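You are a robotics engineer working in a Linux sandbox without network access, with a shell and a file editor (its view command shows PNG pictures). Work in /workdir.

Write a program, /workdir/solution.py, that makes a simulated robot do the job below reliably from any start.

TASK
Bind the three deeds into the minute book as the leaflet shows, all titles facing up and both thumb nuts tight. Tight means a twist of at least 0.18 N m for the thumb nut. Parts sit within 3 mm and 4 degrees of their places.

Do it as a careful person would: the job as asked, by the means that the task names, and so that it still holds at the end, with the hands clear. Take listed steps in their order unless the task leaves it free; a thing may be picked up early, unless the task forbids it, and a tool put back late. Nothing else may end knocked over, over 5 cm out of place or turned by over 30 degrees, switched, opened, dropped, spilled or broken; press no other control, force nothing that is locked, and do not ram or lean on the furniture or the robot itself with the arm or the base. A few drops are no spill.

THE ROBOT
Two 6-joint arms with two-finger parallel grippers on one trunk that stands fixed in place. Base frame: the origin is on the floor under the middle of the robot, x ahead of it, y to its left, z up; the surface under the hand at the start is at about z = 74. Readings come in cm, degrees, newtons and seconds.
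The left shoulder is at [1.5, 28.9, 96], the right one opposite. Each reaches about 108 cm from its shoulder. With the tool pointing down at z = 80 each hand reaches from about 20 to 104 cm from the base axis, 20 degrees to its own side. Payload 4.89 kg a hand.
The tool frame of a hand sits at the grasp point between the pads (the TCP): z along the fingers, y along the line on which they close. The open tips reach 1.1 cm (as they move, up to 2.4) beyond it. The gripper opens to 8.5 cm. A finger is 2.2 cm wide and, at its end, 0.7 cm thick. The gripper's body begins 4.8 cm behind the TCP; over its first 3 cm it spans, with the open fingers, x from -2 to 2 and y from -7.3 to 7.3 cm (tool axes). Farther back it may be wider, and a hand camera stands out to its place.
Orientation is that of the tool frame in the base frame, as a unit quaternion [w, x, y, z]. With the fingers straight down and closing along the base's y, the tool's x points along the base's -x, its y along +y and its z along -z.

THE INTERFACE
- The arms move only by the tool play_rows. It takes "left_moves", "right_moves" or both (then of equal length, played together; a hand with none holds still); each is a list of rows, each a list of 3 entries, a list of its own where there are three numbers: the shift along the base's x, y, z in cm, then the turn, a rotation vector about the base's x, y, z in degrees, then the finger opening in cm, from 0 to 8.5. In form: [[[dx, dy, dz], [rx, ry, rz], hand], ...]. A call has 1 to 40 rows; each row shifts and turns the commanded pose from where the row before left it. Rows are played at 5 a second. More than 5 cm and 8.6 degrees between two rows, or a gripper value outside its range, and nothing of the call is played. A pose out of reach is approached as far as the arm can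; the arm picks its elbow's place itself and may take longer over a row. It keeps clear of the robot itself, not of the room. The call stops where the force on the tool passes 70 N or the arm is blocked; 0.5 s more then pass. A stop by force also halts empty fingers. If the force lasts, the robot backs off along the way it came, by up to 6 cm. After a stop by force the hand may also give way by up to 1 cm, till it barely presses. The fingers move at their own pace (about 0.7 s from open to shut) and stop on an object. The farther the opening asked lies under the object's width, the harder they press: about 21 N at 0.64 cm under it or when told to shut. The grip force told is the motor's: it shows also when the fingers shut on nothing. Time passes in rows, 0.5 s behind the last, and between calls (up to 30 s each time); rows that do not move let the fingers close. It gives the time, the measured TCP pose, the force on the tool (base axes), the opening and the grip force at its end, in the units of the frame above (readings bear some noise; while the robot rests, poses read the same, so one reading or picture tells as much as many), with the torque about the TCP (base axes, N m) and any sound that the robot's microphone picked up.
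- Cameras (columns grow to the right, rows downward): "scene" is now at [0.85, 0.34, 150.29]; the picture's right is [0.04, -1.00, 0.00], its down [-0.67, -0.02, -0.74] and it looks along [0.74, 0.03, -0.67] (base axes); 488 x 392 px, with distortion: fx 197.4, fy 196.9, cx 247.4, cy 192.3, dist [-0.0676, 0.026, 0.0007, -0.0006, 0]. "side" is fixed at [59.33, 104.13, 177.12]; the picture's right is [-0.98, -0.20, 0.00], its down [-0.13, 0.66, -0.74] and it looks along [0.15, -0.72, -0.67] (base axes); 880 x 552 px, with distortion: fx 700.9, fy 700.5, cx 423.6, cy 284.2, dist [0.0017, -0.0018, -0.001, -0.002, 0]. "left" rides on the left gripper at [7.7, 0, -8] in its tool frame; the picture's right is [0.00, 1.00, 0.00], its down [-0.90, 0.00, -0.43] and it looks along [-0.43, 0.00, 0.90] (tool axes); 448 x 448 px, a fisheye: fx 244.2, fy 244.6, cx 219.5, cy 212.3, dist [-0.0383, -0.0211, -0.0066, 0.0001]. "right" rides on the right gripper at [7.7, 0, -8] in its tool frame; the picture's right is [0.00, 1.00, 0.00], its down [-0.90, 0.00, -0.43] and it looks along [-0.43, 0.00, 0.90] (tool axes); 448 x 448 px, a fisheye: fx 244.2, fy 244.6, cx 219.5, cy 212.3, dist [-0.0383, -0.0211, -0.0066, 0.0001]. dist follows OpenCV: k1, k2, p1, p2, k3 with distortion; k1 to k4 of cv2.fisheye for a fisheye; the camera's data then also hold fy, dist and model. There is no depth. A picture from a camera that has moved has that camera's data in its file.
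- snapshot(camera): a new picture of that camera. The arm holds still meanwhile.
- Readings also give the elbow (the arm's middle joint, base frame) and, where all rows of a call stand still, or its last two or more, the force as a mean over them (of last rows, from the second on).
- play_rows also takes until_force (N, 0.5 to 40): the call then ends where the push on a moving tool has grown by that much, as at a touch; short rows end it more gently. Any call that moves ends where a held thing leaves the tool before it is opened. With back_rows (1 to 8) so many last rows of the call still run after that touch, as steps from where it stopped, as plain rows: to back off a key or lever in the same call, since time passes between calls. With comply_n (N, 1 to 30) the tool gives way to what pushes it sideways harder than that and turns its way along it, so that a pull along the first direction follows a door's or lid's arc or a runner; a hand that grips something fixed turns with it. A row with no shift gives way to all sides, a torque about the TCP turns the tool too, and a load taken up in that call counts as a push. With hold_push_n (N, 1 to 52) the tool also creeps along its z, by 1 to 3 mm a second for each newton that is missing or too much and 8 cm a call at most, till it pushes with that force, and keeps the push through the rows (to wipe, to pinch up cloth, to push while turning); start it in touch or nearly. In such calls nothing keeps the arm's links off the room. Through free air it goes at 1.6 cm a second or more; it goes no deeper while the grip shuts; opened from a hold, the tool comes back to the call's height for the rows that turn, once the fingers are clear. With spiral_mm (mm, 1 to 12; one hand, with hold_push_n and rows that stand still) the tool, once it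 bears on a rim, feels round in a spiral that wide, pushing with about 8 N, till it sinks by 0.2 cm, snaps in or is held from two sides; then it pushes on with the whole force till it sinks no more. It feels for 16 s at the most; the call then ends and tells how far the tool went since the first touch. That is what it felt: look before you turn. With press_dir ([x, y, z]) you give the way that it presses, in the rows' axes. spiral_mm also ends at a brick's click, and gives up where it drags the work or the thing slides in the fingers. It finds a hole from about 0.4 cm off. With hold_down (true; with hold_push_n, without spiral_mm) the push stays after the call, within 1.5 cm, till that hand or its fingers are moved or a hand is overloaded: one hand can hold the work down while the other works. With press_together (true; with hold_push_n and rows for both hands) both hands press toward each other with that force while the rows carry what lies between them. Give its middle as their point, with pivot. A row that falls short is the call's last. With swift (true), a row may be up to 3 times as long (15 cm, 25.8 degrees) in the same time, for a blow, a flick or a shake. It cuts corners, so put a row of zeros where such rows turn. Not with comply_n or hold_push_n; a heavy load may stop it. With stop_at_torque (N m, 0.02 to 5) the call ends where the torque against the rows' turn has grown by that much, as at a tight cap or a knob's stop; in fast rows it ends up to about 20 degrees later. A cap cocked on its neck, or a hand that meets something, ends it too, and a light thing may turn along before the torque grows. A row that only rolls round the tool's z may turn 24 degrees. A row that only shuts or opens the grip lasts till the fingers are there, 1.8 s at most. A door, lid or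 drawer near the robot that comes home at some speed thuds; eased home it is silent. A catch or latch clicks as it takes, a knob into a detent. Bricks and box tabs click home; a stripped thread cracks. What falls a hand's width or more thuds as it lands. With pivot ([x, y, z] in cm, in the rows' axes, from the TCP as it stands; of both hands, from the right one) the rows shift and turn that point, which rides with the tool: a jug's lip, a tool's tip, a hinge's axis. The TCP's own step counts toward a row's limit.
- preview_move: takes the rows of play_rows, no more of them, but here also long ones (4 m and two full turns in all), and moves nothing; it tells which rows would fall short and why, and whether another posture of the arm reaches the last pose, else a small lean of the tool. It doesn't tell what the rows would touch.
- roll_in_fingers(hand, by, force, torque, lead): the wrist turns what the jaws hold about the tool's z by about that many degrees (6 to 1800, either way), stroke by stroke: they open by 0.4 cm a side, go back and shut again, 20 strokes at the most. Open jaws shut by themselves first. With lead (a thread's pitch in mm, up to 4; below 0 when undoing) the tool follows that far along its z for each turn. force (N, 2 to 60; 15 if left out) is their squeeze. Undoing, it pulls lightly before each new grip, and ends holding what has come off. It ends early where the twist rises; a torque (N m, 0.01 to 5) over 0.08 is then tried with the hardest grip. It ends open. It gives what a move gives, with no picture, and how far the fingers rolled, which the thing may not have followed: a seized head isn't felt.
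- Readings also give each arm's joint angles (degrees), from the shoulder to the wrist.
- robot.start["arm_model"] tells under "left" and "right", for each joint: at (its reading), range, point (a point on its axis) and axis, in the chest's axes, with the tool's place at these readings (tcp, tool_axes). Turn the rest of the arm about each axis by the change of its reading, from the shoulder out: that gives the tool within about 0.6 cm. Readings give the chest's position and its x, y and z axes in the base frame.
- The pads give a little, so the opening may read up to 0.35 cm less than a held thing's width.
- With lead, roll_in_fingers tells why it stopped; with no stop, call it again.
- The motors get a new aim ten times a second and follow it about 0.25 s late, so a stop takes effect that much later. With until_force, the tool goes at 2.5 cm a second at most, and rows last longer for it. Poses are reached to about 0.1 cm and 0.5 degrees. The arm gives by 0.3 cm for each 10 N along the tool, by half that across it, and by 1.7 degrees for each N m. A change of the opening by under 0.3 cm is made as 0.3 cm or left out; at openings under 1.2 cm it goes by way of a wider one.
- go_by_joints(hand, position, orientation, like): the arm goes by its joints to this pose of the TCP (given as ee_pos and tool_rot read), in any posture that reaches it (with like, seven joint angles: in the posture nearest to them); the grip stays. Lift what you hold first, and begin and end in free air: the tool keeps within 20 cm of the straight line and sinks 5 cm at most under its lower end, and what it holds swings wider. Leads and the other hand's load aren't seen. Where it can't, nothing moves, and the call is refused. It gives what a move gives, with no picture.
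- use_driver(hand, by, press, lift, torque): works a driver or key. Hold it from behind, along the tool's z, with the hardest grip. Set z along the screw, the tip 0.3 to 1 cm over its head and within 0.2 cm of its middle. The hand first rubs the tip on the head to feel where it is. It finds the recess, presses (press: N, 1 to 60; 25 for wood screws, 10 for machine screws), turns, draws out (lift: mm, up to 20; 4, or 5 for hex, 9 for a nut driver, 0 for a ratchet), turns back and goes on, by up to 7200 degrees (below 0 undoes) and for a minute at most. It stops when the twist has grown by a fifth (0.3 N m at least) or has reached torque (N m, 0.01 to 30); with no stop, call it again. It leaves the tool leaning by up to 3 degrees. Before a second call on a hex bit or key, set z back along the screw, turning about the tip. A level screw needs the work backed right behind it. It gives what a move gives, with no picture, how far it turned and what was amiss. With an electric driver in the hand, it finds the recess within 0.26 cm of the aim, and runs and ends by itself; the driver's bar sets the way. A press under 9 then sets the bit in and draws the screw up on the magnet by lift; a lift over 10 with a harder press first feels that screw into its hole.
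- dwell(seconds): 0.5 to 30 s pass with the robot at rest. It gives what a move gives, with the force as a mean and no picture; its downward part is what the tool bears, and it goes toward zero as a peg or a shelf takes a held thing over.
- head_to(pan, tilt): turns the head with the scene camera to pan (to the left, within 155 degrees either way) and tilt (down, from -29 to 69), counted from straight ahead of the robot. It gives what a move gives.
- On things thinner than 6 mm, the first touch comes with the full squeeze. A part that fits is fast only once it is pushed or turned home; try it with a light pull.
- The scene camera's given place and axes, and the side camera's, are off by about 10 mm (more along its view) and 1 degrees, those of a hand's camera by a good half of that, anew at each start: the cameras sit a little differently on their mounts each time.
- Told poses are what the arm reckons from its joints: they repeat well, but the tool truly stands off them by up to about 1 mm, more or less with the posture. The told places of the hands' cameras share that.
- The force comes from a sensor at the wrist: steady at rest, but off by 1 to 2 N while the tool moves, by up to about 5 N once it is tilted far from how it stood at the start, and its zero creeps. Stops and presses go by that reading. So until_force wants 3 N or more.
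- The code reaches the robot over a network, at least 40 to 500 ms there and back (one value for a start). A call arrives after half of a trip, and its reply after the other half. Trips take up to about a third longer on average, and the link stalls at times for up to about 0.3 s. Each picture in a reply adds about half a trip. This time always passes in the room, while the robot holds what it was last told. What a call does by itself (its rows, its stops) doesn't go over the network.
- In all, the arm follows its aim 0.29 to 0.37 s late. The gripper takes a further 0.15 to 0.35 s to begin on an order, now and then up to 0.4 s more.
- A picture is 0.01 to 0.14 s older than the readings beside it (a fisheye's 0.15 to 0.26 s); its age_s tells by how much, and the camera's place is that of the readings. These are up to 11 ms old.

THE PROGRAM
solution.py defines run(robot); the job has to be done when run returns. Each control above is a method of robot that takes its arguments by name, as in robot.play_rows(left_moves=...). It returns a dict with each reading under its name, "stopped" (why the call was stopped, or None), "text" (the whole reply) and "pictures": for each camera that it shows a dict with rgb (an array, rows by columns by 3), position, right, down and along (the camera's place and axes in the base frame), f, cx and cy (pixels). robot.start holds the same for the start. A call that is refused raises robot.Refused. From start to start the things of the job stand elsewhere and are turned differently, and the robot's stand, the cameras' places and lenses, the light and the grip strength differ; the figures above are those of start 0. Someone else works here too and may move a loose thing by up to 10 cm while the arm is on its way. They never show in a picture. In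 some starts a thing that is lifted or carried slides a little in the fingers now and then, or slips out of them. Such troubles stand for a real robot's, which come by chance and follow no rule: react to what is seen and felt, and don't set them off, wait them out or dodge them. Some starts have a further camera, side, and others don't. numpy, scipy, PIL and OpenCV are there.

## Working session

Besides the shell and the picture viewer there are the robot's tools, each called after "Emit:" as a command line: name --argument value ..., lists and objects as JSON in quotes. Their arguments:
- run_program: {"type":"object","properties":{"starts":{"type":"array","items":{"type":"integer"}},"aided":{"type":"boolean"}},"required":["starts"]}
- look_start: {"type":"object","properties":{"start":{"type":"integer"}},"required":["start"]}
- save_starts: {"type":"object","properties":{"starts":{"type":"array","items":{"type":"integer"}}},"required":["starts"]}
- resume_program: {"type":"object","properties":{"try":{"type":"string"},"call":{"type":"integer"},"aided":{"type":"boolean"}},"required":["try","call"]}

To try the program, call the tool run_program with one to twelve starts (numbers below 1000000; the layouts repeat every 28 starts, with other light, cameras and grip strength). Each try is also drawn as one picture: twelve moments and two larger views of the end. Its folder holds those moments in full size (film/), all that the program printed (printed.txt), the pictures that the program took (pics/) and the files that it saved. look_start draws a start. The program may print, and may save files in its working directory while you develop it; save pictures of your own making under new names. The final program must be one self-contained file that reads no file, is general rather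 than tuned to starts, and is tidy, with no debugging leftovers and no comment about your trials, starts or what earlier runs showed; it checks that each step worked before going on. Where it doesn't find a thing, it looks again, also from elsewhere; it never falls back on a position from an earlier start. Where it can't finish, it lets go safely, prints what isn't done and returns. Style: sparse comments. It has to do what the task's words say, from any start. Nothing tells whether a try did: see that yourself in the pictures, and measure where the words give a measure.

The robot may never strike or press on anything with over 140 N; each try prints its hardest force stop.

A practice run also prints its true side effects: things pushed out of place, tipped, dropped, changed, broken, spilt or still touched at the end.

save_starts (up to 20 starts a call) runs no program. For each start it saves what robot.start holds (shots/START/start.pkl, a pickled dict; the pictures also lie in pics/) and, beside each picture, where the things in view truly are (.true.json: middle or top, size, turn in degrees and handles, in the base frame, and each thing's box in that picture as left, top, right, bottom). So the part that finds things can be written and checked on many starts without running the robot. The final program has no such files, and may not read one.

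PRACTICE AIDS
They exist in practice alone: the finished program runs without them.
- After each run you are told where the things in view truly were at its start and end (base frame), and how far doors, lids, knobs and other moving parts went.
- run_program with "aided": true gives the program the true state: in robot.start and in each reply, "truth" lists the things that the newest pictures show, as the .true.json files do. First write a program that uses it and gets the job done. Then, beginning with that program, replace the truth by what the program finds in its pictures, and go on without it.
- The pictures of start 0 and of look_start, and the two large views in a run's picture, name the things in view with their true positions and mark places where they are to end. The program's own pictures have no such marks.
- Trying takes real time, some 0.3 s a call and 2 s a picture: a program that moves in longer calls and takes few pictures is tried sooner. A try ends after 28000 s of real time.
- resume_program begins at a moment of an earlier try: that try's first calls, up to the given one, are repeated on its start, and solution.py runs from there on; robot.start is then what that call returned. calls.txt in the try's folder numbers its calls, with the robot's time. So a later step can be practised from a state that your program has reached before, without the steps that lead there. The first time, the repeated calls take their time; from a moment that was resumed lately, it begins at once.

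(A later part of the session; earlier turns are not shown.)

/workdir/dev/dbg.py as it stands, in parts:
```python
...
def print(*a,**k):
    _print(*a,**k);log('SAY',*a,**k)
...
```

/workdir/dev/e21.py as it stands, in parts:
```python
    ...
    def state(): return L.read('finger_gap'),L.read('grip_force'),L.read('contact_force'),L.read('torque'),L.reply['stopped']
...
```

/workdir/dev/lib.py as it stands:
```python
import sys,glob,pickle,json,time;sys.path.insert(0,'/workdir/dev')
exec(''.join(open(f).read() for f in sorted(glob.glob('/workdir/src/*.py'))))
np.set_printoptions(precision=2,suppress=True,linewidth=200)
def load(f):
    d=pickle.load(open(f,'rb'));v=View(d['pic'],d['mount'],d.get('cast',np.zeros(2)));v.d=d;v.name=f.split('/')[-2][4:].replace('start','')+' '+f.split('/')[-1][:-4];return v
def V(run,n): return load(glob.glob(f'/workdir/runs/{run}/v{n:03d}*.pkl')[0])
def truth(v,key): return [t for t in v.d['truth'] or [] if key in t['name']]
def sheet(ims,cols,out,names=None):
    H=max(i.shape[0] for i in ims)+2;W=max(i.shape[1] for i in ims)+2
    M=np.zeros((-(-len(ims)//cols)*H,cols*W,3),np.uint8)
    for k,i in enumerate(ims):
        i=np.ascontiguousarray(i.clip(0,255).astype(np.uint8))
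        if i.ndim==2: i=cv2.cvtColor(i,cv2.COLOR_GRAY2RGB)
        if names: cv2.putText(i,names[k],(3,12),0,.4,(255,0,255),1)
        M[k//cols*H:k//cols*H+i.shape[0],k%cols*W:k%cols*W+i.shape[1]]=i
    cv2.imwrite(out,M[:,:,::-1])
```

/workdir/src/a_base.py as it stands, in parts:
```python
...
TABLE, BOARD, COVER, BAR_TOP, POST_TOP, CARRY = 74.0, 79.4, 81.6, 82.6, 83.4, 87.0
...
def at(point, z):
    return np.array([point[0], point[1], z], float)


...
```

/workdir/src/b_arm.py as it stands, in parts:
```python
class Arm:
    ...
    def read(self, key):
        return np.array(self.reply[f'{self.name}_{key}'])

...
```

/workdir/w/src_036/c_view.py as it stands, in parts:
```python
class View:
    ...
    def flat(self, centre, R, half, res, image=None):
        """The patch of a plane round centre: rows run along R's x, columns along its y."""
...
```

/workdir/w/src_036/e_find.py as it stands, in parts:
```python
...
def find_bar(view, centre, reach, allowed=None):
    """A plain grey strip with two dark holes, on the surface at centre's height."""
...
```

```bash
cd /workdir && cat dev/dbg.py dev/dbg2.py; cat runs/039_start317/printed.txt | cut -c1-300; ls runs/039_start317 | head -100
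```

```text
import pickle as _pk, time as _time, traceback as _tb
np.set_printoptions(precision=2, suppress=True, linewidth=220)
_N=[0];TRUTH={};VERB=[True];NUTS=[]
_print=print;_LOG=open('log.txt','w')
def log(*a,**k):
    k.pop('flush',0);_print(*a,file=_LOG,flush=True,**k)
def print(*a,**k):
    _print(*a,**k);log('SAY',*a,**k)
def _truth(r):
    for t in r.get('truth') or []: TRUTH[t['name']]=t
    n=[t for t in r.get('truth') or [] if t['name']=='thumb nut']
    if n: NUTS[:]=n
Part.__repr__=lambda s:s.name
_move=Arm.move
_SKIP=('left_','right_','time','chest','head','left joints','right joints','stops so')
def _mv(s,*way,**kw):
    ok=_move(s,*way,**kw);r=s.reply;h=s.name
    _truth(r)
    P,T=s.measured()
    log('  t=%.0f'%r['time'],h[0],P,'dP',P-s.P,'dR',turn_of(T@s.T.T).round(1),'F',r[h+'_contact_force'],'M',r[h+'_torque'],'g',r[h+'_finger_gap'],r[h+'_grip_force'],*(['NOTOK q',np.round(r[h+'_joint angles']).astype(int)] if not ok else []),
          *[l for l in r['text'].split('\n') if not l.startswith(_SKIP)])
    return ok
Arm.move=_mv
def _look(s,name=''):
    r=s.robot.snapshot(camera=s.name);p=r['pictures'][s.name]
    _truth(r)
    n='v%03d%s'%(_N[0],name);_N[0]+=1
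    _pk.dump({'pic':p,'mount':s.mount,'cast':s.cast,'P':s.P,'T':s.T,'hand':s.name,'truth':r.get('truth')},open(n+'.pkl','wb'))
    cv2.imwrite(n+'.png',p['rgb'][:,:,::-1]);log('LOOK',n,s.name,'|',*['%s %s y%.1f t%.1f z%s;'%(t['name'],t['centre'],t['yaw'],t['tilt'],t.get('foot_top_z')) for t in r.get('truth') or [] if t['name'].split()[0] in('thumb','clamp','back','yellow','green','blue','red')]);return View(p,s.mount,s.cast)
Arm.look=_look
def _log(f):
    def g(*a,**k):
        t=_time.process_time();r=f(*a,**k);log('FIND',f.__name__,*[x.name for x in a if isinstance(x,(Plate,Part))],str(r).replace('\n',' ').replace('np.float64','').replace('array',''),'%.1fs'%(_time.process_time()-t));return r
    return g
find_plate,find_nut,find_bar,find_holes,fit_board,find_cast=map(_log,(find_plate,find_nut,find_bar,find_holes,fit_board,find_cast))
def side(robot,name):
    r=robot.snapshot(camera='side');cv2.imwrite(name+'.png',r['pictures']['side']['rgb'][:,:,::-1])
    return r.get('truth')




def _step(f):
    def g(s,*a,**k):
        log('STEP',f.__name__,*[x.name if hasattr(x,'name') else x.part and x.part.name if isinstance(x,Found) else x for x in a if not isinstance(x,(list,np.ndarray)) and not callable(x)],'t=%.0f'%max(x.reply['time'] for x in s.arms),flush=True)
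        r=f(s,*a,**k)
        _pk.dump({'job':{k:v for k,v in s.__dict__.items() if k in('book','yaw','B')},'racks':{k:{n:tuple(p) for n,p in v.items()} for k,v in s.racks.items()},'cal':[(x.mount,x.cast) for x in s.arms]},open('state.pkl','wb'))
        return r
    return g
for _n in ('survey','lay','draw_nearer','fetch','fit_bar','screw','start_nut','spin','seize','tip_over','drag','staged','thread','thread_bar','wring'):
    if hasattr(Binder,_n): setattr(Binder,_n,_step(getattr(Binder,_n)))

_stroke=Binder.stroke;_wring=Binder.wring
def _nutyaw(s,axis):
    if 'truth' not in s.left.robot.start: return None
    for c in('side','scene'):
        try: r=s.left.robot.snapshot(camera=c)
        except s.left.robot.Refused: continue
        n=[t for t in r.get('truth') or [] if t['name']=='thumb nut' and norm(np.array(t['centre'])-axis)<2]
        if n: return n[0]['yaw'],n[0]['centre']
def _st(s,axis,az):
    r=_stroke(s,axis,az);log('STROKE',r[0],round(r[1],2),_nutyaw(s,axis));return r
def _wr(s,axis,az):
    _wring(s,axis,az);log('WRUNG',_nutyaw(s,axis))
Binder.stroke=_st;Binder.wring=_wr
the right arm did not get through (stopped in row 5 (right hand): the held thing left the tool; the commanded pose is now the measured one); trying again
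the left arm did not get through (stopped in row 3 (left hand): the held thing left the tool; the commanded pose is now the measured one); trying again
no clamp bar was found; trying again
no clamp bar was found; trying again
the clamp bar is not where it was seen; trying again
no clamp bar was found; no more tries
Not done: fit the clamp bar, tighten the right nut, tighten the left nut, clear the hands
END [('yellow', [84.0, 25.1, 79.7]), ('green ', [84.1, 25.1, 80.3]), ('blue p', [84.0, 25.1, 80.9]), ('red bo', [84.0, 25.1, 81.4]), ('clamp ', [92.5, 25.1, 82.6])]
audit failed TypeError("'NoneType' object is not subscriptable")
audit failed TypeError("'NoneType' object is not subscriptable")
calls.txt
film
film.png
log.txt
pics
printed.txt
solution.py
state.pkl
v000.pkl
v000.png
v001.pkl
v001.png
v002.pkl
v002.png
v003.pkl
v003.png
v004.pkl
v004.png
v005.pkl
v005.png
v006.pkl
v006.png
v007.pkl
v007.png
v008.pkl
v008.png
v009.pkl
v009.png
v010.pkl
v010.png
v011.pkl
v011.png
v012.pkl
v012.png
v013.pkl
v013.png
v014.pkl
v014.png
v015.pkl
v015.png
v016.pkl
v016.png
v017.pkl
v017.png
v018.pkl
v018.png
v019.pkl
v019.png
v020.pkl
v020.png
v021.pkl
v021.png
v022.pkl
v022.png
v023.pkl
v023.png
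v024.pkl
v024.png
v025.pkl
v025.png
v026.pkl
v026.png
v027.pkl
v027.png
v028.pkl
v028.png
v029.pkl
v029.png
v030.pkl
v030.png
v031.pkl
v031.png
v032.pkl
v032.png
v033.pkl
v033.png
v034.pkl
v034.png
v035.pkl
v035.png
v036.pkl
v036.png
v037.pkl
v037.png
v038.pkl
v038.png
v039.pkl
v039.png
v040.pkl
v040.png
v041.pkl
v041.png
v042.pkl
v042.png
v043.pkl
v043.png
v044.pkl
v044.png
v045.pkl
v045.png
```

```bash
cd /workdir && for d in runs/039_*; do echo == $d; grep -h -E "AUDIT|trying|Not done|letting" $d/printed.txt | cut -c1-330; done
```

```text
== runs/039_start208
the left arm did not get through (stopped in row 6 (left hand): the held thing left the tool; the commanded pose is now the measured one); trying again
the left arm did not get through (stopped in row 1 (left hand): the held thing left the tool; the commanded pose is now the measured one); trying again
AUDIT -4 [('undone', -80)] [-43]-0.01 0.03 0.02 [-34]0.06 0.05 0.05 [-25]0.03 0.02 -0.01 [-16]0.09 0.05 0.03 [-7]0.18 0.23 0.20 [0]0.16
AUDIT 4 [('undone', -74)] [-41]0.03 0.07 -0.01 [-32]0.02 0.06 0.03 [-24]0.05 0.03 0.08 [-14]0.13 0.24 0.13 [-12]0.13 0.16 0.13 [-12]0.13 0.17 0.18 [-9]0.25 0.24 0.22 [-8]0.17 0.26 0.27 [-6]0.33 0.24
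== runs/039_start219
the thumb nut slips in the fingers before it is tight; trying again
the thumb nut slips in the fingers before it is tight; trying again
the thumb nut slips in the fingers before it is tight; trying again
the thumb nut slips in the fingers before it is tight; trying again
AUDIT -4 [('undone', -3)] [-3]0.15 0.22 0.32 [-3]0.27 0.32 0.33 [-2]0.34 0.29 0.29 [-2]0.26 0.23 0.22 [-1]0.15 0.17 0.16 [-1]0.15 0.14 0.18 [-1]0.25 0.30 0.35 [-1]0.35 0.35 0.32 [0]0.33
AUDIT 4 [('undone', -44)] [-41]0.01 -0.02 0.01 [-31]0.11 0.12 0.08 [-29]0.08 0.15 0.19 [-27]0.19 0.16 0.23 [-23]0.26 0.36 0.27 [-19]0.35 0.37 0.32 [-18]0.30 0.30 0.23 [-17]0.24 0.16 0.09 [-17]0.14 0.08
== runs/039_start221
AUDIT -4 [('undone', -81)] [-42]0.04 0.06 0.02 [-33]0.05 0.03 0.02 [-24]0.04 0.07 0.04 [-16]0.02 0.05 0.14 [-7]0.21 0.24 0.28 [-1]0.30 0.28 0.35 [1]0.26
AUDIT 4 [('undone', -97)] [-41]0.05 0.06 0.03 [-32]0.07 0.05 0.04 [-23]0.10 0.08 0.08 [-15]0.12 0.24 0.27 [-7]0.29 0.27 0.29 [-5]0.26 0.27 0.19 [-3]0.26 0.21 0.09 [-3]0.12 0.14 0.12 [-3]0.19 0.17
== runs/039_start224
the left arm did not get through (stopped in row 14 (left hand): the held thing left the tool; the commanded pose is now the measured one); trying again
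the left arm did not get through (stopped in row 1 (left hand): the held thing left the tool; the commanded pose is now the measured one); trying again
AUDIT -4 [('undone', -65)] [-42]-0.02 -0.03 0.00 [-33]0.06 0.01 0.03 [-24]0.05 0.05 0.05 [-15]0.05 -0.01 0.06 [-6]0.12 0.15 0.11 [-3]0.09 0.09 0.19 [-1]0.17 0.18 0.21 [5]0.31
AUDIT 4 [('undone', -42)] [-39]0.01 0.00 -0.01 [-30]-0.01 -0.04 0.01 [-21]0.04 0.03 0.09 [-13]0.11 0.15 0.21 [-7]0.23 0.31 0.29 [-2]0.26 0.24 0.23 [-2]0.24 0.21 0.28 [-1]0.19 0.19 0.10 [-1]0.10 0.07
== runs/039_start301
the thumb nut was missed; trying again
AUDIT -4 [('undone', -80)] [-43]0.04 0.08 0.05 [-33]0.02 0.03 0.07 [-25]0.04 0.01 -0.01 [-16]0.03 0.08 0.22 [-7]0.23 0.21 0.35 [-1]0.44 0.36 0.40 [0]0.32
AUDIT 4 [('undone', -49)] [-39]0.03 0.04 0.06 [-31]0.06 -0.01 -0.01 [-21]0.12 0.16 0.24 [-14]0.19 0.21 0.21 [-12]0.33 0.38 0.28 [-7]0.28 0.38 0.49 [-3]0.47 0.42 0.45 [-2]0.30 0.27 0.29 [-1]0.28 0.27
== runs/039_start303
the left arm did not get through (stopped in row 4 (left hand): the held thing left the tool; the commanded pose is now the measured one); trying again
the left arm did not get through (stopped in row 2 (left hand): the held thing left the tool; the commanded pose is now the measured one); trying again
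AUDIT -4 [('undone', -80)] [-42]-0.03 0.05 -0.02 [-33]0.00 0.05 -0.01 [-24]0.02 -0.02 -0.01 [-15]0.02 0.04 0.12 [-6]0.19 0.20 0.29 [2]0.34
AUDIT 4 [('undone', -79)] [-42]0.03 -0.02 0.04 [-33]0.04 0.05 0.04 [-24]-0.00 0.09 0.17 [-15]0.17 0.22 0.32 [-6]0.31 0.42 0.35 [-1]0.41 0.41 0.38 [0]0.35
== runs/039_start305
the right arm did not get through (stopped in row 7 (right hand): the held thing left the tool; the commanded pose is now the measured one); trying again
the left arm did not get through (stopped in row 7 (left hand): the held thing left the tool; the commanded pose is now the measured one); trying again
AUDIT -4 [('undone', -78)] [-42]0.02 -0.00 0.04 [-33]0.03 0.05 0.03 [-24]0.05 0.04 0.05 [-15]0.08 0.07 0.04 [-6]0.05 0.07 0.08 [3]0.13
AUDIT 4 [('undone', -56)] [-43]-0.01 0.04 0.04 [-34]0.07 0.09 0.11 [-29]0.11 0.12 0.14 [-27]0.10 0.20 0.19 [-22]0.17 0.29 0.30 [-18]0.27 0.27 0.28 [-18]0.24 0.26 0.16 [-17]0.10 0.12 0.05 [-17]0.09 0.02 0.15
== runs/039_start306
the left arm did not get through (stopped in row 2 (left hand): the held thing left the tool; the commanded pose is now the measured one); trying again
the thumb nut slips in the fingers before it is tight; trying again
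AUDIT -4 [('undone', -70)] [-43]0.01 0.02 0.04 [-34]0.03 0.05 0.06 [-25]0.07 0.08 0.07 [-16]0.09 0.09 0.13 [-7]0.19 0.21 0.17 [-5]0.13 0.14 0.20 [-5]0.18 0.20 0.22 [-4]0.16 0.23 0.31 [0]0.34
AUDIT 4 [('undone', -39)] [-35]0.05 0.00 0.03 [-26]0.03 0.08 0.13 [-17]0.13 0.14 0.22 [-10]0.25 0.26 0.29 [-6]0.35 0.33 0.31 [-5]0.31 0.30 0.33 [-4]0.17 0.22 0.15 [-4]0.17 0.08 0.16 [-4]0.18 0.26
== runs/039_start309
AUDIT -4 [('undone', -81)] [-43]0.01 -0.02 -0.01 [-34]0.03 0.04 0.02 [-24]0.07 0.09 0.10 [-16]0.01 0.04 0.07 [-7]0.14 0.17 0.20 [-1]0.23 0.25 0.21 [3]0.27
AUDIT 4 [('undone', -44)] [-41]-0.00 0.04 0.02 [-32]0.04 0.02 0.07 [-23]0.10 0.06 0.10 [-15]0.09 0.15 0.20 [-8]0.25 0.24 0.25 [-5]0.26 0.27 0.25 [-4]0.27 0.12 0.18 [-4]0.18 0.16 0.08 [-4]0.12 0.06 0.14
== runs/039_start312
the left arm did not get through (stopped in row 1 (left hand): the held thing left the tool; the commanded pose is now the measured one); trying again
AUDIT -4 [('undone', -80)] [-42]0.05 0.07 0.05 [-33]0.00 0.07 0.03 [-24]0.06 0.01 0.03 [-15]0.03 0.10 0.09 [-6]0.14 0.19 0.29 [2]0.30
AUDIT 4 [('undone', -84)] [-42]0.02 -0.01 0.03 [-33]0.05 0.04 0.03 [-24]0.06 0.10 0.11 [-16]0.18 0.23 0.19 [-12]0.15 0.14 0.15 [-12]0.16 0.23 0.30 [-8]0.25 0.32 0.32 [-4]0.21 0.24 0.30 [-4]0.21 0.25
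== runs/039_start314
AUDIT -4 [('undone', -76)] [-42]-0.01 -0.01 0.01 [-33]0.03 0.03 0.04 [-24]0.11 0.15 0.18 [-16]0.28 0.30 0.22 [-10]0.26 0.24 0.30 [-10]0.29 0.31 0.28 [-9]0.25 0.30 0.17 [-9]0.08 0.17 0.14 [-9]0.15 0.17
AUDIT 4 [('undone', -72)] [-42]-0.01 -0.02 0.01 [-33]-0.03 -0.03 -0.00 [-24]-0.01 0.06 0.06 [-15]0.12 0.14 0.22 [-7]0.25 0.27 0.26 [-5]0.29 0.25 0.31 [-3]0.30 0.30 0.11 [-2]0.11 0.11 0.11 [-2]0.11 0.14
== runs/039_start317
the right arm did not get through (stopped in row 5 (right hand): the held thing left the tool; the commanded pose is now the measured one); trying again
the left arm did not get through (stopped in row 3 (left hand): the held thing left the tool; the commanded pose is now the measured one); trying again
no clamp bar was found; trying again
no clamp bar was found; trying again
the clamp bar is not where it was seen; trying again
Not done: fit the clamp bar, tighten the right nut, tighten the left nut, clear the hands
```

```bash
cd /workdir && grep -n -E "STEP|SAY|LOOK" runs/039_start317/log.txt | cut -c1-120 | sed -n '40,100p'; grep -n "STEP thread_bar" runs/039_start317/log.txt
```

```text
162:STEP draw_nearer left red cover None t=276
174:STEP thread left right 0.4 0.25 t=310
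175:LOOK v025 right | yellow punched deed [84.0, 25.1, 79.7] y-91.0 t0.0 z[79.4, 80.0]; green punched deed [84.1, 25.1, 
178:LOOK v026 right | yellow punched deed [84.0, 25.1, 79.7] y-91.0 t0.0 z[79.4, 80.0]; green punched deed [84.1, 25.1, 
181:LOOK v027 right | yellow punched deed [84.0, 25.1, 79.7] y-91.0 t0.0 z[79.4, 80.0]; green punched deed [84.1, 25.1, 
184:LOOK v028 right | yellow punched deed [84.0, 25.1, 79.7] y-91.0 t0.0 z[79.4, 80.0]; green punched deed [84.1, 25.1, 
192:LOOK v029 right | yellow punched deed [84.0, 25.1, 79.7] y-91.0 t0.0 z[79.4, 80.0]; green punched deed [84.1, 25.1, 
199:LOOK v030 left | yellow punched deed [84.0, 25.1, 79.7] y-91.0 t0.0 z[79.4, 80.0]; green punched deed [84.1, 25.1, 8
203:LOOK v031 left | yellow punched deed [84.0, 25.1, 79.7] y-91.0 t0.0 z[79.4, 80.0]; green punched deed [84.1, 25.1, 8
207:LOOK v032 right | yellow punched deed [84.0, 25.1, 79.7] y-91.0 t0.0 z[79.4, 80.0]; green punched deed [84.1, 25.1, 
211:STEP fetch thumb nut t=353
214:LOOK v033 left | yellow punched deed [84.0, 25.1, 79.7] y-91.0 t0.0 z[79.4, 80.0]; green punched deed [84.1, 25.1, 8
216:STEP seize left thumb nut t=365
231:LOOK v034 left | yellow punched deed [84.0, 25.1, 79.7] y-91.0 t0.0 z[79.4, 80.0]; green punched deed [84.1, 25.1, 8
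236:LOOK v035 left | yellow punched deed [84.0, 25.1, 79.7] y-91.0 t0.0 z[79.4, 80.0]; green punched deed [84.1, 25.1, 8
240:LOOK v036 right | yellow punched deed [84.0, 25.1, 79.7] y-91.0 t0.0 z[79.4, 80.0]; green punched deed [84.1, 25.1, 
244:STEP fetch thumb nut t=402
247:LOOK v037 left | yellow punched deed [84.0, 25.1, 79.7] y-91.0 t0.0 z[79.4, 80.0]; green punched deed [84.1, 25.1, 8
249:STEP seize left thumb nut t=412
260:LOOK v038 left | yellow punched deed [84.0, 25.1, 79.7] y-91.0 t0.0 z[79.4, 80.0]; green punched deed [84.1, 25.1, 8
264:STEP fit_bar t=435
265:STEP thread_bar t=435
266:STEP staged clamp bar 88.8630052342551 t=435
268:LOOK v039 left | yellow punched deed [84.0, 25.1, 79.7] y-91.0 t0.0 z[79.4, 80.0]; green punched deed [84.1, 25.1, 8
273:LOOK v040 left | yellow punched deed [84.0, 25.1, 79.7] y-91.0 t0.0 z[79.4, 80.0]; green punched deed [84.1, 25.1, 8
277:STEP fetch clamp bar t=441
279:LOOK v041 left | yellow punched deed [84.0, 25.1, 79.7] y-91.0 t0.0 z[79.4, 80.0]; green punched deed [84.1, 25.1, 8
281:STEP drag left clamp bar 1.5 t=452
288:LOOK v042 left | yellow punched deed [84.0, 25.1, 79.7] y-91.0 t0.0 z[79.4, 80.0]; green punched deed [84.1, 25.1, 8
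290:STEP seize left clamp bar t=469
301:LOOK v043 left | yellow punched deed [84.0, 25.1, 79.7] y-91.0 t0.0 z[79.4, 80.0]; green punched deed [84.1, 25.1, 8
306:LOOK v044 left | yellow punched deed [84.0, 25.1, 79.7] y-91.0 t0.0 z[79.4, 80.0]; green punched deed [84.1, 25.1, 8
308:STEP seize left clamp bar t=498
317:SAY the left arm did not get through (stopped in row 3 (left hand): the held thing left the tool; the commanded pose
322:STEP fit_bar t=522
323:STEP thread_bar t=522
324:STEP staged clamp bar 88.8630052342551 t=522
326:LOOK v045 left | yellow punched deed [84.0, 25.1, 79.7] y-91.0 t0.0 z[79.4, 80.0]; green punched deed [84.1, 25.1, 8
331:LOOK v046 left | yellow punched deed [84.0, 25.1, 79.7] y-91.0 t0.0 z[79.4, 80.0]; green punched deed [84.1, 25.1, 8
335:LOOK v047 right | yellow punched deed [84.0, 25.1, 79.7] y-91.0 t0.0 z[79.4, 80.0]; green punched deed [84.1, 25.1, 
339:LOOK v048 left | yellow punched deed [84.0, 25.1, 79.7] y-91.0 t0.0 z[79.4, 80.0]; green punched deed [84.1, 25.1, 8
343:LOOK v049 right | yellow punched deed [84.0, 25.1, 79.7] y-91.0 t0.0 z[79.4, 80.0]; green punched deed [84.1, 25.1, 
347:LOOK v050 left | yellow punched deed [84.0, 25.1, 79.7] y-91.0 t0.0 z[79.4, 80.0]; green punched deed [84.1, 25.1, 8
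350:LOOK v051 left | yellow punched deed [84.0, 25.1, 79.7] y-91.0 t0.0 z[79.4, 80.0]; green punched deed [84.1, 25.1, 8
353:LOOK v052 left | yellow punched deed [84.0, 25.1, 79.7] y-91.0 t0.0 z[79.4, 80.0]; green punched deed [84.1, 25.1, 8
355:SAY no clamp bar was found; trying again
358:STEP fit_bar t=605
359:STEP thread_bar t=605
360:STEP staged clamp bar 88.8630052342551 t=605
362:LOOK v053 left | yellow punched deed [84.0, 25.1, 79.7] y-91.0 t0.0 z[79.4, 80.0]; green punched deed [84.1, 25.1, 8
367:LOOK v054 left | yellow punched deed [84.0, 25.1, 79.7] y-91.0 t0.0 z[79.4, 80.0]; green punched deed [84.1, 25.1, 8
371:LOOK v055 right | yellow punched deed [84.0, 25.1, 79.7] y-91.0 t0.0 z[79.4, 80.0]; green punched deed [84.1, 25.1, 
375:LOOK v056 left | yellow punched deed [84.0, 25.1, 79.7] y-91.0 t0.0 z[79.4, 80.0]; green punched deed [84.1, 25.1, 8
379:LOOK v057 right | yellow punched deed [84.0, 25.1, 79.7] y-91.0 t0.0 z[79.4, 80.0]; green punched deed [84.1, 25.1, 
383:LOOK v058 left | yellow punched deed [84.0, 25.1, 79.7] y-91.0 t0.0 z[79.4, 80.0]; green punched deed [84.1, 25.1, 8
386:LOOK v059 left | yellow punched deed [84.0, 25.1, 79.7] y-91.0 t0.0 z[79.4, 80.0]; green punched deed [84.1, 25.1, 8
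389:LOOK v060 left | yellow punched deed [84.0, 25.1, 79.7] y-91.0 t0.0 z[79.4, 80.0]; green punched deed [84.1, 25.1, 8
391:SAY no clamp bar was found; trying again
394:STEP fit_bar t=689
395:STEP thread_bar t=689
396:STEP staged clamp bar 88.8630052342551 t=689
265:STEP thread_bar t=435
323:STEP thread_bar t=522
359:STEP thread_bar t=605
395:STEP thread_bar t=689
431:STEP thread_bar t=762
```

```bash
cd /workdir && sed -n 306,330p runs/039_start317/log.txt | cut -c1-700; python3 -c "
exec(open('dev/lib.py').read())
v=V('039_start317',45)
im=cv2.resize(v.rgb[60:300,100:340],None,fx=4,fy=4,interpolation=cv2.INTER_CUBIC)
sheet([im],1,'w/a.png')
"
```

```text
LOOK v044 left | yellow punched deed [84.0, 25.1, 79.7] y-91.0 t0.0 z[79.4, 80.0]; green punched deed [84.1, 25.1, 80.3] y-91.0 t0.0 z[80.0, 80.6]; blue punched deed [84.0, 25.1, 80.9] y-91.0 t0.0 z[80.6, 81.2]; red book cover [84.0, 25.1, 81.4] y-91.0 t0.0 z[81.2, 81.6]; clamp bar [76.5, 25.0, 82.1] y88.0 t0.0 z[81.6, 82.6]; thumb nut [84.2, 28.6, 82.4] y32.0 t0.0 z[81.6, 83.2]; thumb nut [84.1, 21.5, 82.4] y-55.0 t0.0 z[81.6, 83.2]; back board [84.1, 25.1, 81.2] y-91.0 t0.0 z[79.0, 83.4];
FIND find_bar Found(point=([76.43, 24.82, 81.6 ]), yaw=(88.0), score=(1.5106148751502155), part=clamp bar) 0.1s
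STEP seize left clamp bar t=498
  t=502 l [76.47 25.68 89.49] dP [ 0.01 -0.03 -0.01] dR [0.  0.  0.3] F [0.5, -1.3, -2.4] M [-0.16, 0.03, -0.02] g 3.0 0.0
  t=503 l [76.4  25.66 86.98] dP [-0.06 -0.05 -0.02] dR [-0.1 -0.1  0.3] F [0.5, -1.7, -2.3] M [-0.1, 0.02, -0.03] g 3.0 0.1
  t=505 l [76.43 25.7  84.3 ] dP [-0.03 -0.01  0.05] dR [-0.1 -0.1  0.3] F [0.5, -1.5, -2.2] M [-0.11, 0.02, -0.02] g 3.0 0.0
  t=506 l [76.45 25.69 84.22] dP [-0.01 -0.02 -0.03] dR [ 0.  -0.1  0.4] F [0.5, -1.8, -2.5] M [-0.14, 0.01, -0.01] g 2.0 21.5
  t=507 l [76.39 25.68 89.46] dP [-0.07 -0.03 -0.04] dR [-0.  -0.1  0.5] F [0.2, -1.0, -3.8] M [-0.22, -0.02, -0.01] g 2.0 20.6
  t=509 l [89.3  25.8  89.43] dP [-0.06 -0.04 -0.07] dR [-0.1 -0.1  0.1] F [0.4, -1.6, -3.6] M [-0.16, 0.02, -0.04] g 2.0 20.7
  t=511 l [93.35 25.75 86.7 ] dP [0. 0. 0.] dR [0. 0. 0.] F [0.3, -1.4, -2.7] M [-0.18, 0.0, -0.02] g 0.0 15.5 NOTOK q [-9 65  0 37 92 46 75] stopped in row 3 (left hand): the held thing left the tool; the commanded pose is now the measured one
  t=513 l [77.45 26.04 88.23] dP [ 0.09 -0.03  0.01] dR [0.1 0.1 0.1] F [0.5, -1.3, -2.1] M [-0.12, 0.02, -0.05] g 0.0 16.0
SAY the left arm did not get through (stopped in row 3 (left hand): the held thing left the tool; the commanded pose is now the measured one); trying again
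  t=515 l [77.43 26.13 88.22] dP [0.07 0.06 0.  ] dR [0.1 0.1 0.1] F [0.7, -1.8, -2.2] M [-0.08, 0.03, -0.05] g 0.0 16.3
  t=517 l [77.33 26.13 88.25] dP [-0.03  0.06  0.03] dR [0.1 0.1 0.1] F [0.9, -1.4, -2.3] M [-0.12, 0.05, -0.08] g 1.2 0.1
  t=519 l [ 77.36  26.15 104.05] dP [0.   0.08 0.05] dR [0.2 0.1 0.1] F [0.2, -1.5, -2.3] M [-0.1, 0.0, 0.0] g 1.2 0.1
  t=522 l [ 55.    50.07 112.  ] dP [-0.    0.07  0.  ] dR [-0.3 -0.  -0.1] F [0.0, -0.4, 0.5] M [0.07, 0.0, -0.01] g 1.2 0.0
STEP fit_bar t=522
STEP thread_bar t=522
STEP staged clamp bar 88.8630052342551 t=522
  t=525 l [ 83.86  25.06 105.19] dP [ 0.02 -0.02 -0.03] dR [0.1 0.2 0.1] F [-0.2, -0.2, 1.0] M [0.03, 0.01, 0.0] g 8.53 0.1
LOOK v045 left | yellow punched deed [84.0, 25.1, 79.7] y-91.0 t0.0 z[79.4, 80.0]; green punched deed [84.1, 25.1, 80.3] y-91.0 t0.0 z[80.0, 80.6]; blue punched deed [84.0, 25.1, 80.9] y-91.0 t0.0 z[80.6, 81.2]; red book cover [84.0, 25.1, 81.4] y-91.0 t0.0 z[81.2, 81.6]; clamp bar [92.5, 25.1, 82.6] y89.0 t90.0 z[81.6, 83.6]; thumb nut [84.2, 28.6, 82.4] y32.0 t0.0 z[81.6, 83.2]; thumb nut [84.1, 21.5, 82.4] y-55.0 t0.0 z[81.6, 83.2]; back board [84.1, 25.1, 81.2] y-91.0 t0.0 z[79.0, 83.4];
FIND find_nut Found(point=([84.21, 28.71, 81.6 ]), yaw=0, score=np.float32(1.0), part=thumb nut) 0.2s
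FIND find_nut Found(point=([84.09, 21.63, 81.6 ]), yaw=0, score=np.float32(0.9974964), part=thumb nut) 0.2s
FIND find_bar None 0.6s
  t=529 l [ 75.5   45.3  114.44] dP [-0.    0.05  0.08] dR [-0.   0.  -0.1] F [0.1, -0.8, 0.3] M [0.11, 0.01, -0.01] g 8.53 0.1
```

View /workdir/w/a.png

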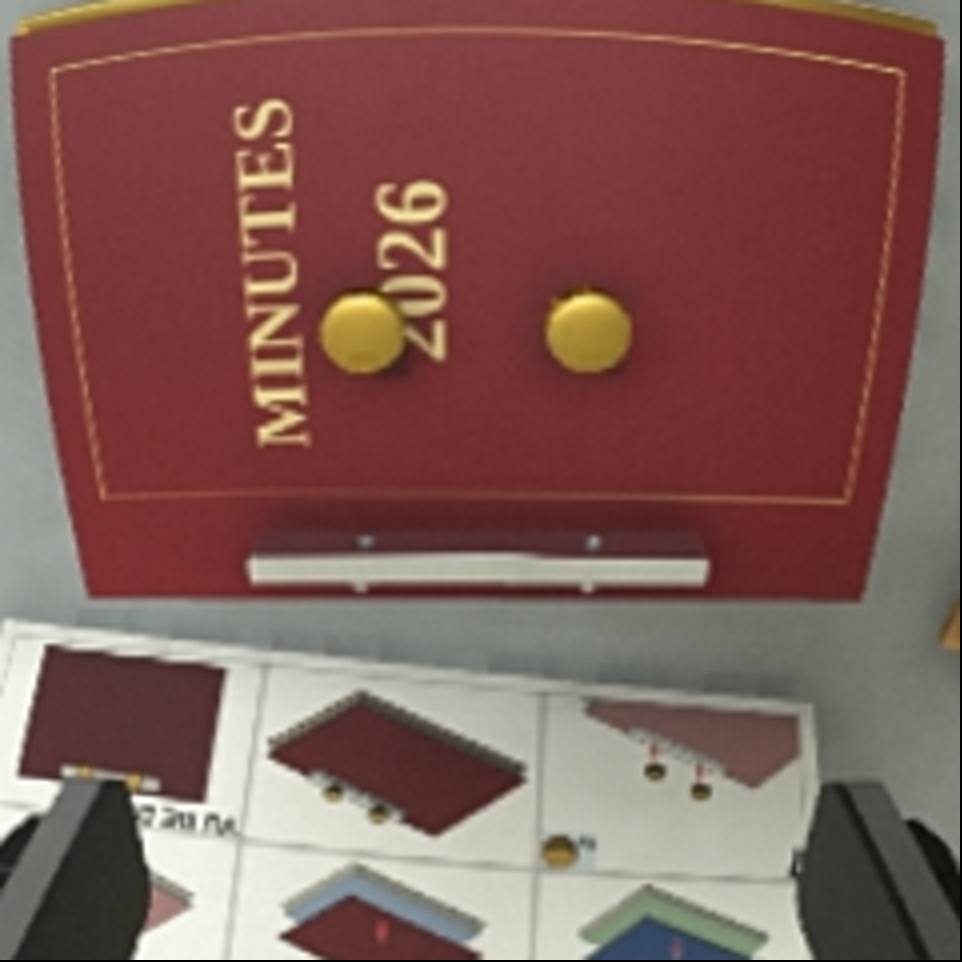

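```bash
cd /workdir && cat > dev/t30.py <<'E'
exec(open('dev/lib.py').read())
# scan_cover views with the book state
out=[]
for d in sorted(glob.glob('runs/03[1-9]_*')):
    try: st=pickle.load(open(d+'/state.pkl','rb'))['job']
    except Exception: continue
    if st.get('book') is None: continue
    for f in sorted(glob.glob(d+'/v*.pkl')):
        v=load(f)
        e=(v.told-st['book'])@st['B']
        if v.d['hand']=='left' and abs(e[0]+9)<3 and abs(e[1])<1 and abs(v.told[2]-112)<1.5: out.append((f,st))
pickle.dump(out,open('w/scans.pkl','wb'));print(len(out),len({f.split('/')[1] for f,_ in out}))
E
python3 dev/t30.py; cat > dev/t31.py <<'E'
exec(open('dev/lib.py').read())
S=pickle.load(open('w/scans.pkl','rb'));last={}
for f,st in S: last.setdefault(f.split('/')[1],[]).append((f,st))
ims=[];names=[]
for k,l in last.items():
    f,st=l[-2] if len(l)>1 and not k.startswith('039') else l[max(-4,-len(l))]
    v=load(f);c=at(st['book']+st['B']@[8,0,0],BAR_TOP)
    ims.append(v.flat(c,st['B'],(4.5,10),.07));b=find_bar(v,at(c,COVER),3);names.append(v.name+(' %.2f'%b.score if b else ''))
sheet(ims,5,'w/a.png',names)
E
python3 dev/t31.py
```

```text
419 47
```

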